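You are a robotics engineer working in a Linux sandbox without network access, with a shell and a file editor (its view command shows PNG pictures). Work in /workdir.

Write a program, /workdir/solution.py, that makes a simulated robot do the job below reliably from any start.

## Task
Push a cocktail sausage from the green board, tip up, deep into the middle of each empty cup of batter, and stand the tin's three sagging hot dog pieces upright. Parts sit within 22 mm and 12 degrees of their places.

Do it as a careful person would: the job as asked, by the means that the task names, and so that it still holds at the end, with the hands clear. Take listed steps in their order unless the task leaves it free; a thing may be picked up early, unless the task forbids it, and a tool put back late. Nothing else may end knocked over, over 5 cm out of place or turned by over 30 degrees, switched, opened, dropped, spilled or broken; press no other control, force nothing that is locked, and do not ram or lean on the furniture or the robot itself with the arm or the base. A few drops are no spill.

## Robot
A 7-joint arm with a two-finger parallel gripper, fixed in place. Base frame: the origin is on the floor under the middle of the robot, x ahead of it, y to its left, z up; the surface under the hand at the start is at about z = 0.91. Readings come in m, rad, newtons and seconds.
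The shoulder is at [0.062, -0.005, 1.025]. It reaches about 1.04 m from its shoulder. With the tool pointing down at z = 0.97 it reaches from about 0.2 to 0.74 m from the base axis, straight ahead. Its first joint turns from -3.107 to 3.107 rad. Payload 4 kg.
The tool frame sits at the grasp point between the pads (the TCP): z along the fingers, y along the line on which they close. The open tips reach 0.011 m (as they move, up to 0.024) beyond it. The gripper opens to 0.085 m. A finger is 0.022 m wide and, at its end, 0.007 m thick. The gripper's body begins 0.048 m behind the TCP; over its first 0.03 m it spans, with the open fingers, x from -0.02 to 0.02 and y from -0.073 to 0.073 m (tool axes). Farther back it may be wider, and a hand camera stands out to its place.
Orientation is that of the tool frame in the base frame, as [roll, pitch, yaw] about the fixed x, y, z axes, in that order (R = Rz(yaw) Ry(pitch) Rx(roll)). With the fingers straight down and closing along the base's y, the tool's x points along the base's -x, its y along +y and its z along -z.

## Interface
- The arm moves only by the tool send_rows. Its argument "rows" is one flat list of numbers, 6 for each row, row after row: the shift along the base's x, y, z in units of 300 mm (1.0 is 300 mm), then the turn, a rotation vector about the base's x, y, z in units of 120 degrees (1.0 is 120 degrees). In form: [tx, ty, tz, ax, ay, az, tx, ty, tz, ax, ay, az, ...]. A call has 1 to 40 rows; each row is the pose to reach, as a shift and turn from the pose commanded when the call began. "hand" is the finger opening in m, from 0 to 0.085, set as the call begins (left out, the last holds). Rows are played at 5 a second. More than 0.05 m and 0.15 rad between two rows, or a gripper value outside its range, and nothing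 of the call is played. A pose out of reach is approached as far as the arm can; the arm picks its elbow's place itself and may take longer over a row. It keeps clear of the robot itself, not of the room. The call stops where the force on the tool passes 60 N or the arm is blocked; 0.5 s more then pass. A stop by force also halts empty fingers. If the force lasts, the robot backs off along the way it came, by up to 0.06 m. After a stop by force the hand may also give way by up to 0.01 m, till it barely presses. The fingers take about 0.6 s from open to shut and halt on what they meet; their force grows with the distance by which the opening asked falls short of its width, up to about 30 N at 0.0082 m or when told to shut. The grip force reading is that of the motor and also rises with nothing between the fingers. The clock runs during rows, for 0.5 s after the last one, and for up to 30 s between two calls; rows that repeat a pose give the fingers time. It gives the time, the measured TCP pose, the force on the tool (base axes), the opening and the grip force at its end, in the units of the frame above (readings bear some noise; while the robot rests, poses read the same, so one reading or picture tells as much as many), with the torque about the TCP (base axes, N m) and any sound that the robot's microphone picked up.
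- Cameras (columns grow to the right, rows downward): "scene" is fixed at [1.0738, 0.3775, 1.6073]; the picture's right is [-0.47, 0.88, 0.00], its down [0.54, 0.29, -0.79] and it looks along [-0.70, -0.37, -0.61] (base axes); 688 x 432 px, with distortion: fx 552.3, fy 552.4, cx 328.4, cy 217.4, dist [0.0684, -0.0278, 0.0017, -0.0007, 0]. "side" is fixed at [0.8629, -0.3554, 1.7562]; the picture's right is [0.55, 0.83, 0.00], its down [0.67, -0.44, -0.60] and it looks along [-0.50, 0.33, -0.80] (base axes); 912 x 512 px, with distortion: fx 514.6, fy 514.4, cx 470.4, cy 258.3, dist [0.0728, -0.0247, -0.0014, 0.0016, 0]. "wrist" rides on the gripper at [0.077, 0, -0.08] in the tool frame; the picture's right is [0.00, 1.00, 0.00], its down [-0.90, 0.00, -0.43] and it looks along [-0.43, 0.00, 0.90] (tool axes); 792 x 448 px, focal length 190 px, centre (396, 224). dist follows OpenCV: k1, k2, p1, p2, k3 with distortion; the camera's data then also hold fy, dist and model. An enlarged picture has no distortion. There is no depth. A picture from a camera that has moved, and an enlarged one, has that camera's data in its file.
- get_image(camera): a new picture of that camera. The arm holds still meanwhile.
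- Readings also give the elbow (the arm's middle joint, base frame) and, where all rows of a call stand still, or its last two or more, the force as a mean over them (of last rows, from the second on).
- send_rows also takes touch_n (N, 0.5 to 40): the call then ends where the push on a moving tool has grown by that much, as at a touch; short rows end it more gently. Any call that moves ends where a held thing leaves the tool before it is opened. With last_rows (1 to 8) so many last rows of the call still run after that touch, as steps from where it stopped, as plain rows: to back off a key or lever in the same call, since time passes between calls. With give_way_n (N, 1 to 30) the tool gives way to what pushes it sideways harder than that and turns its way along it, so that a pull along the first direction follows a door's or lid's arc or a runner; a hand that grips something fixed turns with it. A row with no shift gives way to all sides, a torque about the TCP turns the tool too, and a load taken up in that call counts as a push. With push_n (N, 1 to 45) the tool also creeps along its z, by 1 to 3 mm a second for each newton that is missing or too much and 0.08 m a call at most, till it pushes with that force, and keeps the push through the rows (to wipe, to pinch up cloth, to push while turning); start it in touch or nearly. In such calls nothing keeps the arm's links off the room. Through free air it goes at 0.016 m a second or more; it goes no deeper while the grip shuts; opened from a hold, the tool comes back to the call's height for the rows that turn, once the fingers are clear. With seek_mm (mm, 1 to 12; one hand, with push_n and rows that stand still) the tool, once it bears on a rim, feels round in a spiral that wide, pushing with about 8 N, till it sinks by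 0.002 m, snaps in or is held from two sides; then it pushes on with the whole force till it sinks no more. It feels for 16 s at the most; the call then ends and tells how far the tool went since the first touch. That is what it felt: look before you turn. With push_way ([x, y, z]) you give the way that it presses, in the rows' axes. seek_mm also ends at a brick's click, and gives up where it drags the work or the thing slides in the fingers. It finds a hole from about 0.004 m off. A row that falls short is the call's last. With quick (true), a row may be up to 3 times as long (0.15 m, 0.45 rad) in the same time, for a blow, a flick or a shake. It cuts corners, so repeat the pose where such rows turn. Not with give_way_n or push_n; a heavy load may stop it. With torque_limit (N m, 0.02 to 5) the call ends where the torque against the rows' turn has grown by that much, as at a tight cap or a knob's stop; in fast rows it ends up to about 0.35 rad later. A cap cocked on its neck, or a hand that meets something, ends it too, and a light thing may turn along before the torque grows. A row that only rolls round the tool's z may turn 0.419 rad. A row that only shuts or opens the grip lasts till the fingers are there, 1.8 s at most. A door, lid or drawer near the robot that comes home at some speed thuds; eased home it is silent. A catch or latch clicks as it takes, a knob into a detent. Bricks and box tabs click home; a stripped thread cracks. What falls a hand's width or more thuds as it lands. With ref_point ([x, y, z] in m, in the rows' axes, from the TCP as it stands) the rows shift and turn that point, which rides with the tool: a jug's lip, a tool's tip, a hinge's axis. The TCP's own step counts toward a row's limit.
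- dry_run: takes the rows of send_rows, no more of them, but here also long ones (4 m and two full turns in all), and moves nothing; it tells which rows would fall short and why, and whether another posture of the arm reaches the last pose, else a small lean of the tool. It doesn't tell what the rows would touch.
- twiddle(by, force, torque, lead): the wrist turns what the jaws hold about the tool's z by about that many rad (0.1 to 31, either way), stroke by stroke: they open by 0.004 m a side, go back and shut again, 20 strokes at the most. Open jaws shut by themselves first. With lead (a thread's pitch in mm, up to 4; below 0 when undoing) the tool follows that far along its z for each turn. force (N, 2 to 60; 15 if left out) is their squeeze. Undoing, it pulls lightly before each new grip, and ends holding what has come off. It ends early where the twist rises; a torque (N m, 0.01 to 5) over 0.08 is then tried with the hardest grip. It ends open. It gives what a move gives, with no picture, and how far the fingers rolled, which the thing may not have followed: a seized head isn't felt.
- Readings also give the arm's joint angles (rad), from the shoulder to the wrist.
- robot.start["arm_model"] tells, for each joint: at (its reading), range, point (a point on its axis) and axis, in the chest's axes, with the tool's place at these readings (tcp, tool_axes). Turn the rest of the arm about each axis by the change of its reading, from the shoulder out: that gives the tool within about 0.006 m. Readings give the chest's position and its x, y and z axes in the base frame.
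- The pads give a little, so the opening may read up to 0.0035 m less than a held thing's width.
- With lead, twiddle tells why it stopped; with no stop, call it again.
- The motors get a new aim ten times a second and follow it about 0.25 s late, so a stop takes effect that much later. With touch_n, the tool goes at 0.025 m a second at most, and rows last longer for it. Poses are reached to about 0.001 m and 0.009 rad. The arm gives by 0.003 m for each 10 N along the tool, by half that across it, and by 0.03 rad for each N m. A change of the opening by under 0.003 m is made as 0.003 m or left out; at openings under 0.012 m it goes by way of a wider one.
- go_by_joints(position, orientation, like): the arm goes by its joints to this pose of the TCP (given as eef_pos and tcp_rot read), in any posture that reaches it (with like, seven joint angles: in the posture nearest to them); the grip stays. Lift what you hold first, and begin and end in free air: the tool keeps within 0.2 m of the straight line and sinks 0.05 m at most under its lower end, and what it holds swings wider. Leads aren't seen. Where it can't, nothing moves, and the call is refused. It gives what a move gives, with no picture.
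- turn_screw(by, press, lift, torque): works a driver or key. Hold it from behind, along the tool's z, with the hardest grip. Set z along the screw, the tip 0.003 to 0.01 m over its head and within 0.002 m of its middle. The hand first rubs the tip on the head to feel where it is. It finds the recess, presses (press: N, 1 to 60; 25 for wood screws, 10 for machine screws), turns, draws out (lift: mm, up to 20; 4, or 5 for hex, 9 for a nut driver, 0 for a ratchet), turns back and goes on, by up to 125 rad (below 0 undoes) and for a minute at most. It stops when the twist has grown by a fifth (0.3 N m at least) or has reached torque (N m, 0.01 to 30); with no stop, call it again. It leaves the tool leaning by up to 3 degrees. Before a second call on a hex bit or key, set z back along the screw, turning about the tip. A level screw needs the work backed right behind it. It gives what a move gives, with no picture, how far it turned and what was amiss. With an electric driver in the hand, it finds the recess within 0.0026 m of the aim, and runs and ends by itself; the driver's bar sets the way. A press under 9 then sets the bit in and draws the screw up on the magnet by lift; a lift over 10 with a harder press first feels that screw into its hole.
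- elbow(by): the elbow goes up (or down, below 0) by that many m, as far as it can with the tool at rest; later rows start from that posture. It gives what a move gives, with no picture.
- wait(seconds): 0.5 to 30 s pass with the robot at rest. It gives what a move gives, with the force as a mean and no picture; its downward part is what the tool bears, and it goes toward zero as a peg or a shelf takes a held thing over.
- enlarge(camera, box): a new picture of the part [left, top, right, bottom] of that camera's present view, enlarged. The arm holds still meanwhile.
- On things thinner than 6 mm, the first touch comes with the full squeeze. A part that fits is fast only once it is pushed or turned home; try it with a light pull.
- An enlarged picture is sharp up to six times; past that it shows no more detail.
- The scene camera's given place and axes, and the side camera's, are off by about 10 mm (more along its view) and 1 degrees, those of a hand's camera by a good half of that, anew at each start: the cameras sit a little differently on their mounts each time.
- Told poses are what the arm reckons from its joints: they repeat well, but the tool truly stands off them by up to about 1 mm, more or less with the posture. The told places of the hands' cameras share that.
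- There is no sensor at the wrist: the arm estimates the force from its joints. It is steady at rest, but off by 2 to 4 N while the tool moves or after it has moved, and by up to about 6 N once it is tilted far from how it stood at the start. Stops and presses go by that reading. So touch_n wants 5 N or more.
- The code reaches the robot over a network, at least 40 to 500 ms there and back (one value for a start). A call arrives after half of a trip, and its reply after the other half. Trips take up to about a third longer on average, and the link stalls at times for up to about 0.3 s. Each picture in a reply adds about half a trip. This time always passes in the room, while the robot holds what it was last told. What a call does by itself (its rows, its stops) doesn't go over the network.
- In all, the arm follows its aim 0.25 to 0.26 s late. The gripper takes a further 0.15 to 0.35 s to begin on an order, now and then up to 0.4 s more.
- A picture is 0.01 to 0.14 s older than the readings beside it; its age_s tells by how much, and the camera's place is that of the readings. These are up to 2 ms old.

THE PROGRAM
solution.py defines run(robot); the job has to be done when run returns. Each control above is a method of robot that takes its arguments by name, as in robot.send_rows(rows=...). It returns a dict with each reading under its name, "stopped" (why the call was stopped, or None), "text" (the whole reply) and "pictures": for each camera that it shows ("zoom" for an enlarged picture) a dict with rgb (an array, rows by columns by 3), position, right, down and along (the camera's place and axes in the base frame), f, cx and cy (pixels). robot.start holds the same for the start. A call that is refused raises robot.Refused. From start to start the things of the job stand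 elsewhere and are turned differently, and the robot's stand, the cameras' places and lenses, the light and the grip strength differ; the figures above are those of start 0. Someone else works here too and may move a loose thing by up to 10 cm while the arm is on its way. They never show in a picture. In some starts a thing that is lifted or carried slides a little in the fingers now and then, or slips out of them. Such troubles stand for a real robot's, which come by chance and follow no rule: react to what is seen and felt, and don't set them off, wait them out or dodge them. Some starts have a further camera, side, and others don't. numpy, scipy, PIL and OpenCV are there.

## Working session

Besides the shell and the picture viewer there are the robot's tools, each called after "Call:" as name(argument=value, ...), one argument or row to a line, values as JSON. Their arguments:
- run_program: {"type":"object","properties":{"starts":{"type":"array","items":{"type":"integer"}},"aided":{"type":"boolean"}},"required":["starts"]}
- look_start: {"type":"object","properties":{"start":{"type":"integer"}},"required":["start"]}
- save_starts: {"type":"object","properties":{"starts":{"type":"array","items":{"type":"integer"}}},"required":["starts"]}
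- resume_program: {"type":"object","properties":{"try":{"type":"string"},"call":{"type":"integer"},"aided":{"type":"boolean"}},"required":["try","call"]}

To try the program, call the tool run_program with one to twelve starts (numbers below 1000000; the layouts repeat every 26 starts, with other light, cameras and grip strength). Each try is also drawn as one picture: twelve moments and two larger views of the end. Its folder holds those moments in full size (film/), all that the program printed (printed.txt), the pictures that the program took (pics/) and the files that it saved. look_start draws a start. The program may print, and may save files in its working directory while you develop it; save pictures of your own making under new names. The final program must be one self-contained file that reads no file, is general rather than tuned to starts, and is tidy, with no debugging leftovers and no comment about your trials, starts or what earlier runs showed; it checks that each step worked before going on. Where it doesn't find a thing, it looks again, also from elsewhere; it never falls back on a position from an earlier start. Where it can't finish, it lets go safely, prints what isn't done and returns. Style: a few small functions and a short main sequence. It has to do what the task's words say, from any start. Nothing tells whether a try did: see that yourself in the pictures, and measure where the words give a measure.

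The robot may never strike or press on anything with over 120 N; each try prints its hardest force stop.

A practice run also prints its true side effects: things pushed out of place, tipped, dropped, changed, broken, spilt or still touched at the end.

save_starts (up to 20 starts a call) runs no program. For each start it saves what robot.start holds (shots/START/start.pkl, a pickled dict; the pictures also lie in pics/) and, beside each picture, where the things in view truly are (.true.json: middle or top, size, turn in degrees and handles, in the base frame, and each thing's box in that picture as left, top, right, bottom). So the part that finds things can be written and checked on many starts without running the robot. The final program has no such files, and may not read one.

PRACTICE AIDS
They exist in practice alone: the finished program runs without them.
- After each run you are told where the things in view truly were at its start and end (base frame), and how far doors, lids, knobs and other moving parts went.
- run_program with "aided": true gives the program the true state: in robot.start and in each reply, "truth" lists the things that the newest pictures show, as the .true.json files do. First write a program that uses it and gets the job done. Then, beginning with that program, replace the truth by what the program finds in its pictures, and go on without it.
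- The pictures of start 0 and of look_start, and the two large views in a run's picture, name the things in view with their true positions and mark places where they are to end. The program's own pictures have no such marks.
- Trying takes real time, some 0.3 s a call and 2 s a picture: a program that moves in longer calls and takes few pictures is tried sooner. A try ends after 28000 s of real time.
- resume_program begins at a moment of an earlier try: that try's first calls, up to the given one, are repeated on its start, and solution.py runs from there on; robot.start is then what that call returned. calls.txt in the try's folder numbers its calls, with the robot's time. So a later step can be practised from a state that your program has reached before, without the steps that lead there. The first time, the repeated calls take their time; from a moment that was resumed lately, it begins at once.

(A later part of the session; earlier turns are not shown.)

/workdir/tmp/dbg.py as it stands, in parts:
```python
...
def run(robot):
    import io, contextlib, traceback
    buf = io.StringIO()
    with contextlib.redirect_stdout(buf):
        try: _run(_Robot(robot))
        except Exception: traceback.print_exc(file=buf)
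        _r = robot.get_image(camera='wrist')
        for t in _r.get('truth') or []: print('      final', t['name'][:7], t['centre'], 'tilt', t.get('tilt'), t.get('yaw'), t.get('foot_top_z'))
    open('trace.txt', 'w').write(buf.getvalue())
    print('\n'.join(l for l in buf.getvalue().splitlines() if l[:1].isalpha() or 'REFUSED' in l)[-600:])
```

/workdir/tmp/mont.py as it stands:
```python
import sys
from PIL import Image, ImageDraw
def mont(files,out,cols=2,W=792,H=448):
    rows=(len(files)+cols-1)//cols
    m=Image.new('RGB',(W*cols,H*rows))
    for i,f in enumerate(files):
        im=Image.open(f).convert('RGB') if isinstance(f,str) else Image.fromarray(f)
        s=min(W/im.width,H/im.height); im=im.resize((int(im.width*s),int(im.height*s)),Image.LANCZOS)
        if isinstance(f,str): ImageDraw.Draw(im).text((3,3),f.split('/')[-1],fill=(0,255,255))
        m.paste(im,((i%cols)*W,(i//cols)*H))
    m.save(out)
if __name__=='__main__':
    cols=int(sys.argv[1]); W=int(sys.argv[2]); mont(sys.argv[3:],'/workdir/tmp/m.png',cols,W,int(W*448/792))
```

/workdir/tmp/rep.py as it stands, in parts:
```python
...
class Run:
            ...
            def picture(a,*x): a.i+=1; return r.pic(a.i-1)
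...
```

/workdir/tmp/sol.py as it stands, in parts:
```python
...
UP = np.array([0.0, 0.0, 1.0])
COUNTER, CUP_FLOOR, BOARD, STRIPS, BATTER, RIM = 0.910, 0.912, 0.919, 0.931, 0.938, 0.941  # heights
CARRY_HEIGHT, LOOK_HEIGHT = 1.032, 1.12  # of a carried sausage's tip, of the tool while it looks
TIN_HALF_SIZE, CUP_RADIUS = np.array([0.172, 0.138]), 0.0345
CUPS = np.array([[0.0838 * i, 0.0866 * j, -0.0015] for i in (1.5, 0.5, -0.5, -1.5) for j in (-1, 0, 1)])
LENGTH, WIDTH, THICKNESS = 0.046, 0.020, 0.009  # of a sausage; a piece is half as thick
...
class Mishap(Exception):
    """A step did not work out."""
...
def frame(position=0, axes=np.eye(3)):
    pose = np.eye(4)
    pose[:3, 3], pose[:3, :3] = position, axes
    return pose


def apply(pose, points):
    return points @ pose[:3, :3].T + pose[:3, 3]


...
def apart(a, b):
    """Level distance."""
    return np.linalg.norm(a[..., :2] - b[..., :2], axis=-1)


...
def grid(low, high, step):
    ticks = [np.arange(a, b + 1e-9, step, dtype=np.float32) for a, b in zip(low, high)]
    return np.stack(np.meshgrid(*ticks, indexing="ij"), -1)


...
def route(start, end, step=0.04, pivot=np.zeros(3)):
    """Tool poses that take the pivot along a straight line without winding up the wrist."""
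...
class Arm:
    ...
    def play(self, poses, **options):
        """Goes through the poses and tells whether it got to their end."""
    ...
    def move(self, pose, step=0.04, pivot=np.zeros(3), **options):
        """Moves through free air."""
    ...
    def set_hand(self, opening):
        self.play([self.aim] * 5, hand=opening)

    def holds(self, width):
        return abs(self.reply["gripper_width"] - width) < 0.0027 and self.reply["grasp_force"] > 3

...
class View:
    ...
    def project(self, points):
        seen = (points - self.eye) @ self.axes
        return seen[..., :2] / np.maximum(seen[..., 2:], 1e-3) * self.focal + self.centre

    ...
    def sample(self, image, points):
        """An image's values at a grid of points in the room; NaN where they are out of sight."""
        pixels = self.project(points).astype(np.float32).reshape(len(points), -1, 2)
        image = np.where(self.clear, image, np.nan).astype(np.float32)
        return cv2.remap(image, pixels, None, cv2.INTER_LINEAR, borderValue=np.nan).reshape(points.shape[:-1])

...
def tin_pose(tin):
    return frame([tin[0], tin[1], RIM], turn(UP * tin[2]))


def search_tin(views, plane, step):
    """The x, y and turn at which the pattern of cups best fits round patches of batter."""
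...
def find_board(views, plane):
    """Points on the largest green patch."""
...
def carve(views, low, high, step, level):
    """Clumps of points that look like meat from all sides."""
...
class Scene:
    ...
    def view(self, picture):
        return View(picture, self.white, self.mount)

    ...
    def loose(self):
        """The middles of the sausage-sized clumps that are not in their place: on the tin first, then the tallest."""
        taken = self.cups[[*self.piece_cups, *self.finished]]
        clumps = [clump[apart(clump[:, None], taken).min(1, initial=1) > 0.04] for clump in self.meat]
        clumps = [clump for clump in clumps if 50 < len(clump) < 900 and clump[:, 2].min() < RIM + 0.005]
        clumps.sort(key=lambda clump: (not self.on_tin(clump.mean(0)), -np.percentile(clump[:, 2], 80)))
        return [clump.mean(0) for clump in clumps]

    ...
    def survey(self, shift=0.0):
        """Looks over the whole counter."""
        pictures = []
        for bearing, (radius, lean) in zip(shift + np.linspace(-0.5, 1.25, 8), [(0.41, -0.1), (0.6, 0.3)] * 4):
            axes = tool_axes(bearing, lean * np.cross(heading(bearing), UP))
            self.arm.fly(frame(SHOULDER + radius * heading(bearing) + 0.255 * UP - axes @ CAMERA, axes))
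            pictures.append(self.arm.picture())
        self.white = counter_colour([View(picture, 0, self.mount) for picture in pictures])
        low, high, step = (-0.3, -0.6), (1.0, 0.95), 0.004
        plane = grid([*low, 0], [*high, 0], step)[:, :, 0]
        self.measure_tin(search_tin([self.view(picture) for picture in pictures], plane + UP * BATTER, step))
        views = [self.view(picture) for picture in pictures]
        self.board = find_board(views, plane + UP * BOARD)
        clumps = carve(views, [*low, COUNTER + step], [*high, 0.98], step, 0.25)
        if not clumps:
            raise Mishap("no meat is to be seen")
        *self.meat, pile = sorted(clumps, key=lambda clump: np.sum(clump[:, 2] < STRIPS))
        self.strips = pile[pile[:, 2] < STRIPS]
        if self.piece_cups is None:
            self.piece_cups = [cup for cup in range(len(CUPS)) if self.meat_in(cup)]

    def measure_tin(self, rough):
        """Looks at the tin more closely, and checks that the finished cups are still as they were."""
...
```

```bash
cd /workdir; python3 - <<'E'
s=open('tmp/sol.py').read()
old=s[s.index('        low, high, step = (-0.3, -0.6)'):s.index('        if not clumps:')]
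new='''        plane = grid([-0.3, -0.6, 0], [1.0, 0.95, 0], 0.004)[:, :, 0]
        self.measure_tin(search_tin([self.view(picture) for picture in pictures], plane + UP * BATTER, 0.004))
        views = [self.view(picture) for picture in pictures]
        self.board = find_board(views, plane + UP * BOARD)
        centre = (self.board.mean(0)[:2] + self.tin[:2]) / 2
        clumps = carve(views, [*centre - WORK_RADIUS, COUNTER + 0.004], [*centre + WORK_RADIUS, 0.98], 0.004, 0.25)
        clumps = [clump for clump in clumps if apart(clump.mean(0), centre) < WORK_RADIUS]
'''
s=s.replace(old,new)
s=s.replace('''TIN_HALF_SIZE, CUP_RADIUS =''','''WORK_RADIUS = 0.56  # red things farther than this from midway between board and tin are left alone
TIN_HALF_SIZE, CUP_RADIUS =''')
open('tmp/sol.py','w').write(s)
E
cat > tmp/inj.py <<'E'


# ---- injected drops ----
_carry = carry; _c = [0]
def carry(arm, grip, goal):
    _c[0] += 1
    if _c[0] not in (2, 5, 8): return _carry(arm, grip, goal)
    rng = np.random.default_rng(int(abs(arm.robot.start['eef_pos'][0]) * 1e5) + _c[0] + SEED)
    def raised(p): return frame(UP * (CARRY_HEIGHT - LENGTH * (1 - p[2, 2]) / 2 - p[2, 3])) @ p @ grip.pose
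    tip = np.linalg.inv(grip.pose); arm.move(raised(arm.aim @ tip), step=0.02)
    path = route(arm.aim, raised(goal), 0.03, tip[:3, 3]); k = int(len(path) * rng.uniform(0.1, 1.0)); k = max(0, k - 3)
    if k: arm.play(path[:k])
    arm.play(path[k:] + [path[-1]] * 3, hand=0.026); arm.set_hand(0.015)
    print('Dropped on purpose near', np.round((path[min(k + 3, len(path) - 1)] @ tip)[:2, 3], 2).tolist())
    if not arm.holds(grip.width): raise Mishap("the sausage slipped out")
SEED = 0
E
cat > tmp/mk.sh <<'E'
cd /workdir
if [ "$1" = clean ]; then cp tmp/sol.py solution.py; elif [ "$1" = inj ]; then cat tmp/sol.py tmp/dbg.py tmp/inj.py > solution.py; else cat tmp/sol.py tmp/dbg.py > solution.py; fi
python3 -c "import ast;ast.parse(open('solution.py').read())"
E
sed -i 's/\[-600:\])/[-400:])/' tmp/dbg.py
cd tmp; python3 - <<'E'
from rep import *
for n in ('015_start36','012_start24','012_start5','015_start16','012_start21'):
    r=Run(n); sc=r.survey(); print(n,sc.tin,len(sc.loose()),sc.piece_cups,len(sc.strips),sc.strips.mean(0),len(sc.meat))
E
cd ..; sh tmp/mk.sh inj
```

```text
015_start36 [ 0.35  0.55 -0.  ] 9 [7, 8, 11] 4694 [0.35 0.29 0.92] 15
012_start24 [ 0.55  0.35 -0.  ] 9 [7, 8, 11] 4762 [0.55 0.09 0.92] 15
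012_start5 [0.18 0.53 0.79] 9 [7, 8, 11] 4940 [0.36 0.34 0.92] 15
015_start16 [0.21 0.42 0.79] 9 [7, 8, 11] 4787 [0.4  0.24 0.92] 15
012_start21 [0.25 0.46 0.79] 9 [7, 8, 11] 4811 [0.43 0.27 0.92] 15
```

Call:
run_program(
  starts=[16,26,27,28,29,30,33,34],
  aided=true,
)

```text
start 16: the program ran to its end; ended at 1804 s after 890 calls; force stops 0; side effects: cocktail on the floor; dog was pushed out of place; picture: runs/016_start16/film.png
truly, at the start (base frame, m): cocktail sausage middle [0.467, 0.013, 0.942], turned 22.0 degrees; cocktail sausage middle [0.486, -0.069, 0.933], turned -155.0 degrees; cocktail sausage middle [0.616, 0.238, 0.92], turned -47.0 degrees; cocktail sausage middle [0.502, 0.113, 0.942], turned -50.0 degrees; cocktail sausage middle [0.592, 0.149, 0.942], turned -62.0 degrees; cocktail sausage middle [0.546, 0.434, 0.933], turned -127.0 degrees; cocktail sausage middle [0.443, -0.041, 0.933], turned -57.0 degrees; cocktail sausage middle [0.741, 0.319, 0.933], turned 108.0 degrees; cocktail sausage middle [0.554, 0.128, 0.942], turned 156.0 degrees; hot dog piece middle [0.063, 0.383, 0.94], turned -107.0 degrees; hot dog piece middle [0.116, 0.437, 0.944], turned -173.0 degrees; hot dog piece middle [0.199, 0.373, 0.942], turned -141.0 degrees; hot dog piece middle [0.378, 0.173, 0.919], turned 61.0 degrees; hot dog piece middle [0.4, 0.183, 0.921], turned -119.0 degrees; hot dog piece middle [0.411, 0.191, 0.921], turned -119.0 degrees; hot dog piece middle [0.414, 0.204, 0.921], turned -118.0 degrees
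truly, at the end (base frame, m): cocktail sausage middle [0.593, 0.136, 0.942], turned -106.0 degrees; cocktail sausage middle [0.239, -0.223, 0.01], turned -7.0 degrees; cocktail sausage middle [0.361, 0.453, 0.937], turned -129.0 degrees; cocktail sausage middle [0.238, 0.574, 0.936], turned -80.0 degrees; cocktail sausage middle [0.299, 0.514, 0.937], turned 58.0 degrees; cocktail sausage middle [0.241, 0.454, 0.937], turned -53.0 degrees; cocktail sausage middle [0.124, 0.335, 0.937], turned -28.0 degrees; cocktail sausage middle [0.186, 0.273, 0.938], turned 163.0 degrees; cocktail sausage middle [0.179, 0.515, 0.937], turned 171.0 degrees; hot dog piece middle [0.063, 0.383, 0.94], turned -107.0 degrees; hot dog piece middle [0.116, 0.437, 0.944], turned -173.0 degrees; hot dog piece middle [0.199, 0.373, 0.942], turned -141.0 degrees; fork middle [0.64, 0.039, 0.921], turned 53.0 degrees; prep board middle [0.544, 0.086, 0.914], turned 45.0 degrees; hot dog piece middle [0.414, 0.189, 0.921], turned -119.0 degrees; hot dog piece middle [0.398, 0.18, 0.92], turned -113.0 degrees
truly, parts that move: dial turns from 0 (shut) to 355 (open) degrees: 0 at the start, 0 to 0 on the way, 0 at the end
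e it was seen
Looking again: it is no longer where it was seen
Looking again: it is no longer where it was seen
Not done: cup 4 was not seen with an upright sausage.
Not done: cup 7 was not seen with an upright sausage.
Not done: cup 8 was not seen with its pieces stood upright.
Not done: cup 9 was not seen with its pieces stood upright.
Not done: cup 12 was not seen with its pieces stood upright.

start 26: the program ran to its end; ended at 2010 s after 1079 calls; force stops 0; side effects: none; picture: runs/016_start26/film.png
truly, at the start (base frame, m): cocktail sausage middle [0.337, -0.26, 0.933], turned 117.0 degrees; cocktail sausage middle [0.592, -0.119, 0.942], turned 134.0 degrees; cocktail sausage middle [0.519, -0.164, 0.942], turned -10.0 degrees; cocktail sausage middle [0.709, -0.19, 0.933], turned 136.0 degrees; cocktail sausage middle [0.6, -0.163, 0.942], turned 108.0 degrees; cocktail sausage middle [0.688, 0.108, 0.933], turned -56.0 degrees; cocktail sausage middle [0.66, -0.075, 0.933], turned -116.0 degrees; cocktail sausage middle [0.334, -0.057, 0.933], turned 31.0 degrees; cocktail sausage middle [0.647, 0.069, 0.933], turned 88.0 degrees; hot dog piece middle [0.365, 0.376, 0.94], turned -152.0 degrees; hot dog piece middle [0.441, 0.377, 0.944], turned 142.0 degrees; hot dog piece middle [0.454, 0.273, 0.942], turned 174.0 degrees; hot dog piece middle [0.44, 0.006, 0.919], turned 16.0 degrees; hot dog piece middle [0.462, -0.004, 0.921], turned -164.0 degrees; hot dog piece middle [0.476, -0.005, 0.921], turned -164.0 degrees; hot dog piece middle [0.445, 0.055, 0.921], turned 16.0 degrees
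truly, at the end (base frame, m): cocktail sausage middle [0.374, 0.3, 0.936], turned 162.0 degrees; cocktail sausage middle [0.457, 0.214, 0.937], turned 132.0 degrees; cocktail sausage middle [0.625, 0.388, 0.937], turned -176.0 degrees; cocktail sausage middle [0.542, 0.3, 0.937], turned -134.0 degrees; cocktail sausage middle [0.374, 0.214, 0.937], turned -74.0 degrees; cocktail sausage middle [0.541, 0.213, 0.936], turned -93.0 degrees; cocktail sausage middle [0.625, 0.214, 0.937], turned -67.0 degrees; cocktail sausage middle [0.542, 0.387, 0.937], turned 166.0 degrees; cocktail sausage middle [0.625, 0.3, 0.937], turned 149.0 degrees; hot dog piece middle [0.369, 0.375, 0.938], turned -150.0 degrees; hot dog piece middle [0.449, 0.379, 0.941], turned 148.0 degrees; hot dog piece middle [0.456, 0.284, 0.938], turned 175.0 degrees; hot dog piece middle [0.464, 0.309, 0.943], turned 8.0 degrees; hot dog piece middle [0.467, 0.401, 0.945], turned -14.0 degrees; muffin tin middle [0.5, 0.3, 0.925], turned 0.0 degrees; hot dog piece middle [0.383, 0.399, 0.941], turned 0.0 degrees
truly, parts that move: dial turns from 0 (shut) to 355 (open) degrees: 0 at the start, 0 to 0 on the way, 0 at the end
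opped on purpose near [0.62, 0.06]
Looking again: the sausage slipped out
Looking again: the fingers met something
Looking again: it is no longer where it was seen
Looking again: it is no longer where it was seen
Looking again: it is no longer where it was seen
Looking again: it is no longer where it was seen
Looking again: it is no longer where it was seen
Looking again: the fingers met something

start 27: the program ran to its end; ended at 1451 s after 759 calls; force stops 0; side effects: none; picture: runs/016_start27/film.png
truly, at the start (base frame, m): cocktail sausage middle [0.638, -0.021, 0.933], turned 171.0 degrees; cocktail sausage middle [0.572, -0.135, 0.942], turned 97.0 degrees; cocktail sausage middle [0.355, -0.289, 0.933], turned -85.0 degrees; cocktail sausage middle [0.479, -0.162, 0.942], turned 47.0 degrees; cocktail sausage middle [0.297, -0.128, 0.933], turned -90.0 degrees; cocktail sausage middle [0.353, -0.18, 0.942], turned 85.0 degrees; cocktail sausage middle [0.535, -0.168, 0.942], turned -102.0 degrees; cocktail sausage middle [0.677, 0.104, 0.933], turned -85.0 degrees; cocktail sausage middle [0.671, -0.17, 0.933], turned -57.0 degrees; hot dog piece middle [0.315, 0.376, 0.94], turned -152.0 degrees; hot dog piece middle [0.391, 0.377, 0.944], turned 142.0 degrees; hot dog piece middle [0.404, 0.273, 0.942], turned 174.0 degrees; hot dog piece middle [0.414, 0.309, 0.943], turned 8.0 degrees; hot dog piece middle [0.333, 0.399, 0.941], turned 0.0 degrees; muffin tin middle [0.45, 0.3, 0.925], turned 0.0 degrees; hot dog piece middle [0.417, 0.401, 0.945], turned -14.0 degrees
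truly, at the end (base frame, m): cocktail sausage middle [0.324, 0.213, 0.937], turned 171.0 degrees; cocktail sausage middle [0.576, 0.3, 0.937], turned -158.0 degrees; cocktail sausage middle [0.408, 0.213, 0.937], turned 175.0 degrees; cocktail sausage middle [0.491, 0.387, 0.937], turned 62.0 degrees; cocktail sausage middle [0.323, 0.299, 0.936], turned -60.0 degrees; cocktail sausage middle [0.576, 0.386, 0.936], turned 128.0 degrees; cocktail sausage middle [0.491, 0.3, 0.936], turned -85.0 degrees; cocktail sausage middle [0.576, 0.213, 0.937], turned -40.0 degrees; cocktail sausage middle [0.492, 0.213, 0.937], turned -42.0 degrees; hot dog piece middle [0.319, 0.375, 0.939], turned -151.0 degrees; hot dog piece middle [0.399, 0.378, 0.941], turned 149.0 degrees; hot dog piece middle [0.407, 0.283, 0.938], turned 177.0 degrees; hot dog piece middle [0.414, 0.309, 0.943], turned 8.0 degrees; hot dog piece middle [0.417, 0.401, 0.945], turned -14.0 degrees; muffin tin middle [0.45, 0.3, 0.925], turned 0.0 degrees; hot dog piece middle [0.333, 0.399, 0.941], turned 0.0 degrees
truly, parts that move: dial turns from 0 (shut) to 355 (open) degrees: 0 at the start, 0 to 0 on the way, 0 at the end
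Dropped on purpose near [0.57, 0.39]
Looking again: the sausage slipped out
Dropped on purpose near [0.55, 0.01]
Looking again: the sausage slipped out
Dropped on purpose near [0.43, 0.05]
Looking again: the sausage slipped out
Looking again: the fingers met something

start 28: the program ran to its end; ended at 466 s after 279 calls; force stops 0; side effects: none; picture: runs/016_start28/film.png
truly, at the start (base frame, m): cocktail sausage middle [0.54, 0.115, 0.942], turned 52.0 degrees; cocktail sausage middle [0.573, -0.028, 0.933], turned -78.0 degrees; cocktail sausage middle [0.582, 0.136, 0.942], turned -114.0 degrees; cocktail sausage middle [0.643, 0.417, 0.933], turned 11.0 degrees; cocktail sausage middle [0.43, 0.044, 0.933], turned 165.0 degrees; cocktail sausage middle [0.586, 0.078, 0.942], turned 117.0 degrees; cocktail sausage middle [0.467, 0.003, 0.933], turned -89.0 degrees; cocktail sausage middle [0.618, 0.476, 0.933], turned -93.0 degrees; cocktail sausage middle [0.664, 0.285, 0.933], turned -152.0 degrees; hot dog piece middle [0.098, 0.418, 0.94], turned -107.0 degrees; hot dog piece middle [0.151, 0.472, 0.944], turned -173.0 degrees; hot dog piece middle [0.234, 0.408, 0.942], turned -141.0 degrees; hot dog piece middle [0.095, 0.447, 0.941], turned 45.0 degrees; hot dog piece middle [0.216, 0.44, 0.943], turned 53.0 degrees; hot dog piece middle [0.153, 0.508, 0.945], turned 31.0 degrees; muffin tin middle [0.247, 0.46, 0.925], turned 45.0 degrees
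truly, at the end (base frame, m): cocktail sausage middle [0.277, 0.614, 0.955], turned -99.0 degrees; cocktail sausage middle [0.573, -0.028, 0.933], turned -78.0 degrees; cocktail sausage middle [0.582, 0.136, 0.942], turned -114.0 degrees; cocktail sausage middle [0.643, 0.417, 0.933], turned 11.0 degrees; cocktail sausage middle [0.43, 0.044, 0.933], turned 165.0 degrees; cocktail sausage middle [0.586, 0.078, 0.942], turned 117.0 degrees; cocktail sausage middle [0.467, 0.003, 0.933], turned -89.0 degrees; cocktail sausage middle [0.618, 0.476, 0.933], turned -93.0 degrees; cocktail sausage middle [0.664, 0.285, 0.933], turned -152.0 degrees; hot dog piece middle [0.098, 0.418, 0.94], turned -107.0 degrees; hot dog piece middle [0.151, 0.472, 0.944], turned -173.0 degrees; hot dog piece middle [0.234, 0.408, 0.942], turned -141.0 degrees; muffin tin middle [0.247, 0.46, 0.925], turned 45.0 degrees; hot dog piece middle [0.153, 0.508, 0.945], turned 31.0 degrees; hot dog piece middle [0.216, 0.44, 0.943], turned 53.0 degrees; mixing spoon middle [0.146, 0.767, 0.983], turned 45.0 degrees
.
Not done: cup 6 was not seen with an upright sausage.
Not done: cup 7 was not seen with an upright sausage.
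Not done: cup 8 was not seen with its pieces stood upright.
Not done: cup 9 was not seen with its pieces stood upright.
Not done: cup 10 was not seen with an upright sausage.
Not done: cup 11 was not seen with an upright sausage.
Not done: cup 12 was not seen with its pieces stood upright.

start 29: the program ran to its end; ended at 1197 s after 685 calls; force stops 0; side effects: none; picture: runs/016_start29/film.png
truly, at the start (base frame, m): cocktail sausage middle [0.545, 0.14, 0.942], turned -157.0 degrees; cocktail sausage middle [0.53, -0.019, 0.933], turned -133.0 degrees; cocktail sausage middle [0.713, 0.386, 0.933], turned -91.0 degrees; cocktail sausage middle [0.554, 0.401, 0.933], turned -20.0 degrees; cocktail sausage middle [0.406, 0.093, 0.933], turned 56.0 degrees; cocktail sausage middle [0.63, 0.354, 0.933], turned 177.0 degrees; cocktail sausage middle [0.64, 0.18, 0.942], turned -43.0 degrees; cocktail sausage middle [0.641, 0.24, 0.942], turned 2.0 degrees; cocktail sausage middle [0.468, 0.537, 0.933], turned 14.0 degrees; hot dog piece middle [0.063, 0.453, 0.94], turned -107.0 degrees; hot dog piece middle [0.116, 0.507, 0.944], turned -173.0 degrees; hot dog piece middle [0.199, 0.443, 0.942], turned -141.0 degrees; hot dog piece middle [0.18, 0.476, 0.943], turned 53.0 degrees; hot dog piece middle [0.06, 0.483, 0.941], turned 45.0 degrees; muffin tin middle [0.212, 0.495, 0.925], turned 45.0 degrees; hot dog piece middle [0.118, 0.543, 0.945], turned 31.0 degrees
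truly, at the end (base frame, m): cocktail sausage middle [0.24, 0.646, 0.938], turned 128.0 degrees; cocktail sausage middle [0.185, 0.344, 0.938], turned -87.0 degrees; cocktail sausage middle [0.303, 0.463, 0.938], turned -16.0 degrees; cocktail sausage middle [0.124, 0.405, 0.937], turned 118.0 degrees; cocktail sausage middle [0.242, 0.525, 0.938], turned 107.0 degrees; cocktail sausage middle [0.244, 0.403, 0.938], turned -138.0 degrees; cocktail sausage middle [0.301, 0.584, 0.936], turned -24.0 degrees; cocktail sausage middle [0.179, 0.585, 0.938], turned 32.0 degrees; cocktail sausage middle [0.362, 0.522, 0.938], turned 74.0 degrees; hot dog piece middle [0.067, 0.456, 0.938], turned -105.0 degrees; hot dog piece middle [0.121, 0.515, 0.941], turned -167.0 degrees; hot dog piece middle [0.194, 0.452, 0.938], turned -138.0 degrees; hot dog piece middle [0.18, 0.476, 0.943], turned 53.0 degrees; hot dog piece middle [0.118, 0.543, 0.945], turned 31.0 degrees; muffin tin middle [0.212, 0.495, 0.925], turned 45.0 degrees; hot dog piece middle [0.06, 0.483, 0.941], turned 45.0 degrees
truly, parts that move: dial turns from 0 (shut) to 355 (open) degrees: 0 at the start, 0 to 0 on the way, 0 at the end
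Dropped on purpose near [0.31, 0.47]
Looking again: the sausage slipped out
Dropped on purpose near [0.12, 0.41]
Looking again: the sausage slipped out
Dropped on purpose near [0.37, 0.2]
Looking again: the sausage slipped out

start 30: the program ran to its end; ended at 1066 s after 658 calls; force stops 0; side effects: none; picture: runs/016_start30/film.png
truly, at the start (base frame, m): cocktail sausage middle [0.589, 0.056, 0.933], turned 52.0 degrees; cocktail sausage middle [0.552, 0.234, 0.942], turned 156.0 degrees; cocktail sausage middle [0.603, 0.255, 0.942], turned -164.0 degrees; cocktail sausage middle [0.445, 0.102, 0.933], turned -86.0 degrees; cocktail sausage middle [0.549, 0.163, 0.942], turned 178.0 degrees; cocktail sausage middle [0.504, 0.574, 0.933], turned -18.0 degrees; cocktail sausage middle [0.578, 0.012, 0.933], turned 56.0 degrees; cocktail sausage middle [0.709, 0.453, 0.933], turned 164.0 degrees; cocktail sausage middle [0.635, 0.425, 0.933], turned -177.0 degrees; hot dog piece middle [0.098, 0.489, 0.94], turned -107.0 degrees; hot dog piece middle [0.151, 0.543, 0.944], turned -173.0 degrees; hot dog piece middle [0.234, 0.479, 0.942], turned -141.0 degrees; hot dog piece middle [0.382, 0.318, 0.921], turned 61.0 degrees; hot dog piece middle [0.359, 0.308, 0.92], turned -119.0 degrees; hot dog piece middle [0.413, 0.279, 0.919], turned 61.0 degrees; hot dog piece middle [0.393, 0.326, 0.921], turned 62.0 degrees
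truly, at the end (base frame, m): cocktail sausage middle [0.277, 0.56, 0.937], turned 96.0 degrees; cocktail sausage middle [0.28, 0.438, 0.937], turned 159.0 degrees; cocktail sausage middle [0.217, 0.621, 0.937], turned -179.0 degrees; cocktail sausage middle [0.22, 0.38, 0.936], turned -64.0 degrees; cocktail sausage middle [0.275, 0.681, 0.937], turned 119.0 degrees; cocktail sausage middle [0.159, 0.441, 0.936], turned 42.0 degrees; cocktail sausage middle [0.336, 0.62, 0.936], turned 115.0 degrees; cocktail sausage middle [0.339, 0.499, 0.936], turned -151.0 degrees; cocktail sausage middle [0.398, 0.559, 0.937], turned -102.0 degrees; hot dog piece middle [0.102, 0.494, 0.938], turned -105.0 degrees; hot dog piece middle [0.157, 0.549, 0.941], turned -167.0 degrees; hot dog piece middle [0.228, 0.488, 0.938], turned -138.0 degrees; hot dog piece middle [0.216, 0.511, 0.943], turned 53.0 degrees; hot dog piece middle [0.153, 0.578, 0.945], turned 31.0 degrees; hot dog piece middle [0.095, 0.518, 0.941], turned 45.0 degrees; muffin tin middle [0.247, 0.531, 0.925], turned 45.0 degrees
truly, parts that move: dial turns from 0 (shut) to 355 (open) degrees: 0 at the start, 0 to 0 on the way, 0 at the end
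Dropped on purpose near [0.42, 0.38]
Looking again: the sausage slipped out
Dropped on purpose near [0.16, 0.44]
Looking again: the sausage slipped out
Looking again: stopped in row 6: the held thing left the tool; the commanded pose is now the measured one

start 33: the program ran to its end; ended at 1802 s after 1160 calls; force stops 0; side effects: none; picture: runs/016_start33/film.png
truly, at the start (base frame, m): cocktail sausage middle [0.461, 0.161, 0.942], turned 145.0 degrees; cocktail sausage middle [0.644, 0.421, 0.933], turned 148.0 degrees; cocktail sausage middle [0.443, 0.196, 0.942], turned 114.0 degrees; cocktail sausage middle [0.49, 0.126, 0.942], turned -62.0 degrees; cocktail sausage middle [0.473, 0.435, 0.933], turned -176.0 degrees; cocktail sausage middle [0.589, 0.234, 0.942], turned -63.0 degrees; cocktail sausage middle [0.471, 0.019, 0.933], turned 139.0 degrees; cocktail sausage middle [0.736, 0.345, 0.933], turned -100.0 degrees; cocktail sausage middle [0.647, 0.312, 0.933], turned -166.0 degrees; hot dog piece middle [0.028, 0.489, 0.94], turned -107.0 degrees; hot dog piece middle [0.08, 0.543, 0.944], turned -173.0 degrees; hot dog piece middle [0.164, 0.479, 0.942], turned -141.0 degrees; hot dog piece middle [0.145, 0.511, 0.943], turned 53.0 degrees; hot dog piece middle [0.024, 0.518, 0.941], turned 45.0 degrees; muffin tin middle [0.177, 0.531, 0.925], turned 45.0 degrees; hot dog piece middle [0.289, 0.308, 0.92], turned -119.0 degrees
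truly, at the end (base frame, m): cocktail sausage middle [0.145, 0.621, 0.936], turned -140.0 degrees; cocktail sausage middle [0.207, 0.56, 0.936], turned -137.0 degrees; cocktail sausage middle [0.203, 0.682, 0.937], turned -51.0 degrees; cocktail sausage middle [0.265, 0.618, 0.936], turned 43.0 degrees; cocktail sausage middle [0.15, 0.38, 0.937], turned 91.0 degrees; cocktail sausage middle [0.267, 0.5, 0.937], turned -69.0 degrees; cocktail sausage middle [0.222, 0.29, 0.92], turned -112.0 degrees; cocktail sausage middle [0.327, 0.558, 0.936], turned -24.0 degrees; cocktail sausage middle [0.089, 0.441, 0.936], turned -77.0 degrees; hot dog piece middle [0.031, 0.491, 0.937], turned -98.0 degrees; hot dog piece middle [0.085, 0.55, 0.941], turned -167.0 degrees; hot dog piece middle [0.158, 0.488, 0.938], turned -138.0 degrees; prep board middle [0.509, 0.192, 0.914], turned 45.0 degrees; fork middle [0.605, 0.145, 0.921], turned 53.0 degrees; hot dog piece middle [0.375, 0.297, 0.921], turned -119.0 degrees; hot dog piece middle [0.365, 0.289, 0.921], turned -119.0 degrees
truly, parts that move: dial turns from 0 (shut) to 355 (open) degrees: 0 at the start, 0 to 0 on the way, 0 at the end
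Dropped on purpose near [0.37, 0.43]
Looking again: the sausage slipped out
Dropped on purpose near [0.2, 0.32]
Looking again: the sausage slipped out
Dropped on purpose near [0.33, 0.56]
Looking again: the sausage slipped out
Not done: cup 7 was not seen with an upright sausage.

start 34: the program ran to its end; ended at 1245 s after 650 calls; force stops 0; side effects: none; picture: runs/016_start34/film.png
truly, at the start (base frame, m): cocktail sausage middle [0.652, -0.325, 0.933], turned 109.0 degrees; cocktail sausage middle [0.42, -0.216, 0.942], turned -173.0 degrees; cocktail sausage middle [0.618, -0.075, 0.933], turned 93.0 degrees; cocktail sausage middle [0.655, -0.221, 0.933], turned 157.0 degrees; cocktail sausage middle [0.693, -0.281, 0.933], turned -63.0 degrees; cocktail sausage middle [0.321, -0.233, 0.942], turned 67.0 degrees; cocktail sausage middle [0.33, -0.356, 0.933], turned 173.0 degrees; cocktail sausage middle [0.498, -0.257, 0.942], turned -85.0 degrees; cocktail sausage middle [0.695, -0.048, 0.933], turned 179.0 degrees; hot dog piece middle [0.315, 0.276, 0.94], turned -152.0 degrees; hot dog piece middle [0.391, 0.277, 0.944], turned 142.0 degrees; hot dog piece middle [0.404, 0.173, 0.942], turned 174.0 degrees; hot dog piece middle [0.412, -0.104, 0.921], turned -164.0 degrees; hot dog piece middle [0.39, -0.094, 0.919], turned 16.0 degrees; hot dog piece middle [0.426, -0.105, 0.921], turned -164.0 degrees; hot dog piece middle [0.395, -0.045, 0.921], turned 16.0 degrees
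truly, at the end (base frame, m): cocktail sausage middle [0.492, 0.201, 0.936], turned -176.0 degrees; cocktail sausage middle [0.491, 0.286, 0.936], turned -143.0 degrees; cocktail sausage middle [0.575, 0.113, 0.937], turned 168.0 degrees; cocktail sausage middle [0.324, 0.2, 0.936], turned -173.0 degrees; cocktail sausage middle [0.491, 0.113, 0.936], turned -7.0 degrees; cocktail sausage middle [0.407, 0.114, 0.936], turned 89.0 degrees; cocktail sausage middle [0.575, 0.202, 0.936], turned -7.0 degrees; cocktail sausage middle [0.574, 0.287, 0.936], turned -115.0 degrees; cocktail sausage middle [0.324, 0.114, 0.937], turned -180.0 degrees; hot dog piece middle [0.32, 0.276, 0.937], turned -151.0 degrees; hot dog piece middle [0.4, 0.278, 0.941], turned 149.0 degrees; hot dog piece middle [0.406, 0.184, 0.938], turned 177.0 degrees; hot dog piece middle [0.414, 0.209, 0.943], turned 8.0 degrees; hot dog piece middle [0.417, 0.301, 0.945], turned -14.0 degrees; muffin tin middle [0.45, 0.2, 0.925], turned 0.0 degrees; hot dog piece middle [0.333, 0.299, 0.941], turned 0.0 degrees
truly, parts that move: dial turns from 0 (shut) to 355 (open) degrees: 0 at the start, 0 to 0 on the way, 0 at the end
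Dropped on purpose near [0.42, 0.07]
Looking again: the sausage slipped out
Dropped on purpose near [0.57, 0.03]
Looking again: the sausage slipped out
Dropped on purpose near [0.64, -0.09]
Looking again: the sausage slipped out
```

```bash
cd /workdir; grep -v -E "clumps|truth (hot|muf|mix|prep|fork)|refused" runs/016_start28/trace.txt | cut -c1-230 | head -48
```

```text
   [0] holds False 0.0851 0.2
55 [36] survey tin [249.3 461.2] 45.4 mount [-0.6  0.1 -0. ] [-1.2 -5.9 -8. ] board [579.6 123.1 919. ] 2047 open [2, 5, 1, 10, 4, 0, 9, 3, 6] finished [] cpu 3
72 [45] examine [541.6 117.9 943.5] cpu 0.5 errs [0.31, 0.32, 0.33, 0.34, 0.36, 0.37, 0.46, 0.46]
      tip [542.2 115.8 963.6] mid [542.2 115.8 940.6] tilt 0.0 dir 0 xyaw 0
      tip [584.5 137.4 963.5] mid [584.5 137.4 940.5] tilt 0.0 dir 0 xyaw 0
      tip [588.7  78.8 963.5] mid [588.7  78.8 940.5] tilt 0.0 dir 0 xyaw 0
      truth cocktai [0.54, 0.115, 0.942] tilt 0 yaw 52.0 [0.919, 0.965]
      truth cocktai [0.582, 0.136, 0.942] tilt 0 yaw -114.0 [0.919, 0.965]
      truth cocktai [0.586, 0.078, 0.942] tilt 0 yaw 117.0 [0.919, 0.965]
   plan cost 1.30 w 20 gcost 0.06 pitch 10 tip in tool [-3.5 -0.   3.8] q [ 1.2 -0.   1.4 -0.2] [0.9 0.2 1.3 2.1] to tip [275.9 611.5 959. ] mid [275.9 611.5 936. ] tilt 0.0 dir 0 xyaw -165 cpu 0.2
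   [48] shows True [-2.2  0.1  1.9]
   [49] feel 0.0 err [ 0.3  0.3 -0.3] F [-1.4, -0.6, -0.3] w 0.0363 0.1 dq [-0.   0.  -0.1 -0.   0.  -0.  -0. ]
   [50] holds True 0.0187 9.6
   [53] holds True 0.0187 9.3
   [54] tin_in_place True [3.2 0.9 1.7 1.7 0.3 2. ]
      truth cocktai [0.279, 0.611, 1.009] tilt 1 yaw -113.0 [0.986, 1.032]
   [56] STOP stopped in row 12: the force on the tool changed by as much as was asked; the commanded pose now lies on the r [-0.5, -0.3, 0.1] 0.0187 [0.2726, 0.6101, 0.9739]
   [57] STOP stopped in row 3: the force on the tool changed by as much as was asked; the commanded pose now lies on the ro [-0.6, -0.1, 0.2] 0.0187 [0.2717, 0.6106, 0.9722]
   [57] feel 10.1 err [-0.3  0.1 10.1] F [-0.6, -0.1, 0.2] w 0.0187 9.8 dq [-0.3  0.1 -0.7 -0.   0.5  0.1 -0.3]
120 [69] examine [275.9 611.5 936. ] cpu 0.5 errs [0.25, 0.26, 0.26, 0.28, 0.28, 0.29]
      tip [278.9 612.8 968.4] mid [279.2 613.7 945.4] tilt 2.4 dir -106 xyaw -166
      truth cocktai [0.278, 0.611, 0.945] tilt 1 yaw -113.0 [0.922, 0.968]
   plan cost 1.72 w 20 gcost 0.06 pitch 10 tip in tool [-3.5 -0.   3.8] q [0.9 0.2 1.4 1.8] [0.9 0.2 1.3 2.1] to tip [275.9 611.5 959. ] mid [275.9 611.5 936. ] tilt 0.0 dir 0 xyaw -165 cpu 0.2
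   [73] shows True [-1.1  0.4  1.5]
   [74] STOP stopped in row 14: the force on the tool changed by as much as was asked; the commanded pose now lies on the r [0.5, 0.8, -0.3] 0.0361 [0.2739, 0.6123, 0.9752]
   [75] feel 0.0 err [0.7 0.3 0.7] F [0.1, -1.3, 2.2] w 0.0361 0.0 dq [-0.1  0.  -0.3 -0.   0.2  0.  -0.1]
   [76] holds True 0.0196 10.3
   [77] STOP stopped in row 4: the held thing left the tool; the commanded pose is now the measured one [0.7, 0.2, -0.4] 0.0136 [0.275, 0.6123, 1.0322]
Looking again: stopped in row 4: the held thing left the tool; the commanded pose is now the measured one
   [77] holds False 0.0136 0.1
192 [114] survey tin [249.4 461.4] 45.7 mount [-0.6  0.2 -0.4] [-0.7 -6.3 -8. ] board [581.  124.9 919. ] 2062 open [2, 5, 1, 10, 4, 0, 9, 3, 6] finished [] cpu 2
208 [123] examine [270.1 618.3 951.5] cpu 0.3 errs [0.29, 0.29, 0.35, 0.36]
      tip [279.  619.3 977.5] mid [278.8 616.4 954.7] tilt 7.4 dir 87 xyaw 7
      truth cocktai [0.277, 0.614, 0.955] tilt 9 yaw -99.0 [0.93, 0.979]
   plan cost 2.00 w 20 gcost 0.24 pitch 20 tip in tool [-6.8 -0.   4.7] q [ 0.9 -0.2  1.3 -2.3] [1.1 0.3 1.2 1.9] to tip [275.2 611.8 959. ] mid [275.2 611.8 936. ] tilt 0.0 dir 0 xyaw -165 cpu 0.1
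   [127] shows False [-0.   2.5  3.2]
Looking again: it is no longer where it was seen
   [127] holds False 0.0363 0.1
274 [164] survey tin [249.4 461.4] 45.6 mount [-0.7  0.1 -0.3] [-0.6 -7.1 -8.1] board [579.7 121.9 919. ] 2021 open [2, 5, 1, 10, 4, 0, 9, 3, 6] finished [] cpu 3
291 [173] examine [272.  617.5 953.6] cpu 0.4 errs [0.26, 0.28, 0.35, 0.35]
      tip [279.  619.8 977.2] mid [278.9 616.8 954.4] tilt 7.5 dir 89 xyaw 97
      truth cocktai [0.277, 0.614, 0.955] tilt 9 yaw -99.0 [0.93, 0.979]
   plan cost 2.01 w 20 gcost 0.24 pitch 20 tip in tool [-6.8 -0.   4.7] q [ 0.9 -0.2  1.3 -2.3] [1.1 0.3 1.2 1.9] to tip [275.6 611.8 959. ] mid [275.6 611.8 936. ] tilt 0.0 dir 0 xyaw -165 cpu 0.1
   [177] shows False [0.5 3.  3.7]
Looking again: it is no longer where it was seen
   [177] holds False 0.0363 0.1
356 [214] survey tin [249.4 461.4] 45.4 mount [-0.6  0.1 -0.1] [-0.8 -6.4 -7.9] board [579.7 123.4 919. ] 2044 open [2, 5, 1, 10, 4, 0, 9, 3, 6] finished [] cpu 3
373 [223] examine [272.9 618.6 952.8] cpu 0.4 errs [0.26, 0.26, 0.34, 0.35]
```

View /workdir/runs/016_start28/film.png

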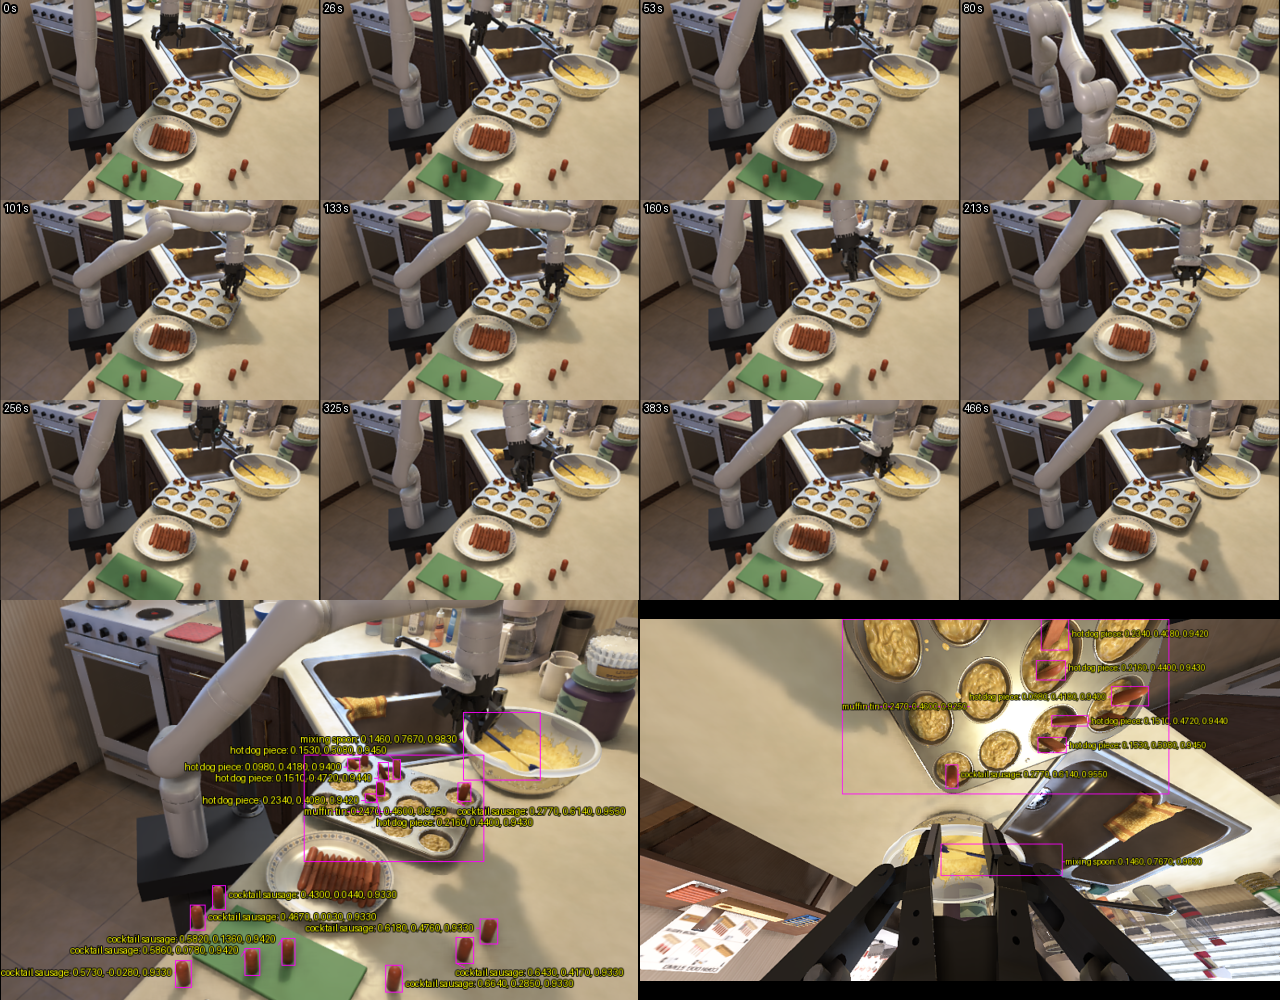

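```bash
cd /workdir/tmp; cat > t25.py <<'E'
from rep import *
from dl import sheet
r=Run('016_start28'); sc=r.survey(); T=tin_pose(sc.tin)
ims=[]
for z in (1.0,1.01,1.02,1.03):
    P=apply(frame(UP*z)@frame([*sc.tin[:2],0],T[:3,:3]),grid([-.1,0.0,0],[.45,.5,0],.001)[:,:,0]); row=[]
    acc=0;n=0
    for i in (5,6,7):
        v=r.view(i); px=v.project(P).astype(np.float32); im=cv2.remap(v.picture['rgb'],px,None,cv2.INTER_LINEAR).astype(float); ok=np.isfinite(v.sample(v.redness,P))[...,None]
        acc=acc+im*ok; n=n+ok
    im=(acc/np.maximum(n,1)).astype(np.uint8).copy()
    for c in CUPS: cv2.circle(im,(int(c[1]*1000),int(c[0]*1000+100)),34,(255,0,255),1)
    for k in range(0,550,50): im[k,::4]=0; im[::4,min(k,499)]=0
    ims.append(im)
Image.fromarray(np.vstack([np.hstack(ims[:2]),np.hstack(ims[2:])])).save('m.png')
E
python3 t25.py; grep -h "STOP.*changed by" ../runs/01[0256]*/trace.txt | awk '{print $(NF-3),$(NF-2),$(NF-1),$NF}' | sort | tr '\n' ';'
```

```text
0.0079 [0.3095, 0.6191, 0.9732];0.008 [0.063, 0.5162, 0.9746];0.0083 [0.0629, 0.5143, 0.9747];0.0084 [0.0626, 0.5841, 0.9755];0.0084 [0.1315, 0.5842, 0.9758];0.0084 [0.133, 0.5112, 0.9768];0.0084 [0.4099, 0.3706, 0.9746];0.0085 [0.0986, 0.5508, 0.9748];0.0085 [0.1268, 0.5115, 0.9761];0.0086 [0.097, 0.5517, 0.9757];0.0087 [0.131, 0.5167, 0.9749];0.0087 [0.1686, 0.5514, 0.9738];0.0087 [0.1689, 0.4779, 0.9758];0.0088 [0.0991, 0.55, 0.9748];0.0088 [0.1692, 0.5524, 0.9728];0.0088 [0.4097, 0.27, 0.9738];0.0088 [0.5065, 0.4187, 0.976];0.0089 [0.4584, 0.3712, 0.9747];0.0184 [0.1178, 0.3419, 0.9625];0.0187 [0.1649, 0.6428, 0.9662];0.0187 [0.1661, 0.6433, 0.9724];0.0187 [0.2361, 0.6417, 0.9649];0.0187 [0.2717, 0.6106, 0.9722];0.0187 [0.2726, 0.6101, 0.9739];0.0187 [0.3016, 0.3914, 0.9694];0.0187 [0.3018, 0.3917, 0.9694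];0.0187 [0.3019, 0.3921, 0.9677];0.0187 [0.3019, 0.3929, 0.9692];0.0187 [0.302, 0.3929, 0.9692];0.0187 [0.3022, 0.3929, 0.969];0.0187 [0.3022, 0.3931, 0.969];0.0187 [0.3459, 0.0779, 0.9676];0.0187 [0.494, 0.0373, 0.9676];0.0187 [0.5437, 0.0875, 0.9701];0.0187 [0.5445, 0.0881, 0.9707];0.0187 [0.5446, 0.1562, 0.969];0.0188 [0.1646, 0.6441, 0.9737];0.0188 [0.2716, 0.6087, 0.9697];0.0189 [0.4235, 0.1747, 0.9688];0.019 [0.3012, 0.3912, 0.9696];0.019 [0.3012, 0.3916, 0.9697];0.019 [0.3012, 0.3929, 0.9692];0.019 [0.3014, 0.3917, 0.9697];0.019 [0.3014, 0.3918, 0.9697];0.019 [0.3014, 0.3919, 0.9694];0.019 [0.3015, 0.391, 0.9691];0.019 [0.3015, 0.3915, 0.9689];0.019 [0.3015, 0.3917, 0.9694];0.019 [0.3015, 0.3929, 0.9692];0.019 [0.3016, 0.3911, 0.9695];0.019 [0.3016, 0.3913, 0.9692];0.019 [0.3016, 0.3913, 0.9696];0.019 [0.3016, 0.3916, 0.9695];0.019 [0.3016, 0.392, 0.9696];0.019 [0.3017, 0.3911, 0.9691];0.019 [0.3017, 0.3913, 0.969];0.019 [0.3017, 0.3917, 0.9695];0.019 [0.3017, 0.393, 0.969];0.019 [0.3018, 0.3906, 0.97];0.019 [0.3018, 0.3907, 0.97];0.019 [0.3018, 0.3908, 0.9693];0.019 [0.3019, 0.3906, 0.9695];0.019 [0.3019, 0.3907, 0.9695];0.019 [0.3019, 0.3917, 0.9695];0.019 [0.302, 0.3915, 0.9695];0.019 [0.302, 0.3917, 0.9695];0.019 [0.3021, 0.3907, 0.9697];0.019 [0.3021, 0.392, 0.9696];0.019 [0.3022, 0.3912, 0.9696];0.019 [0.3022, 0.3918, 0.9692];0.019 [0.3022, 0.3922, 0.9696];0.019 [0.3022, 0.3924, 0.9697];0.019 [0.3022, 0.3925, 0.9697];0.019 [0.3023, 0.3915, 0.9695];0.019 [0.3023, 0.3916, 0.9695];0.019 [0.3023, 0.3921, 0.9697];0.019 [0.3025, 0.3921, 0.9697];0.019 [0.3026, 0.3924, 0.9697];0.019 [0.3027, 0.3918, 0.9693];0.019 [0.3027, 0.3921, 0.9697];0.019 [0.3028, 0.3915, 0.9692];0.019 [0.4932, 0.0368, 0.9686];0.019 [0.5446, 0.0881, 0.9691];0.019 [0.5951, 0.1188, 0.9626];0.0192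 [-0.0155, 0.4371, 0.9686];0.0192 [0.5721, 0.3871, 0.9697];0.0192 [0.5721, 0.388, 0.9676];0.036 [0.3594, -0.0672, 0.9608];0.036 [0.3609, -0.0653, 0.9571];0.036 [0.379, -0.0441, 0.9509];0.036 [0.5917, -0.0352, 0.9577];0.036 [0.5918, -0.0366, 0.9571];0.036 [0.5918, -0.0548, 0.9498];0.036 [0.5922, -0.0467, 0.9587];0.0361 [0.2739, 0.6123, 0.9752];0.0364 [0.3816, -0.0433, 0.9475];13.7 joint angles: [0.64;
```

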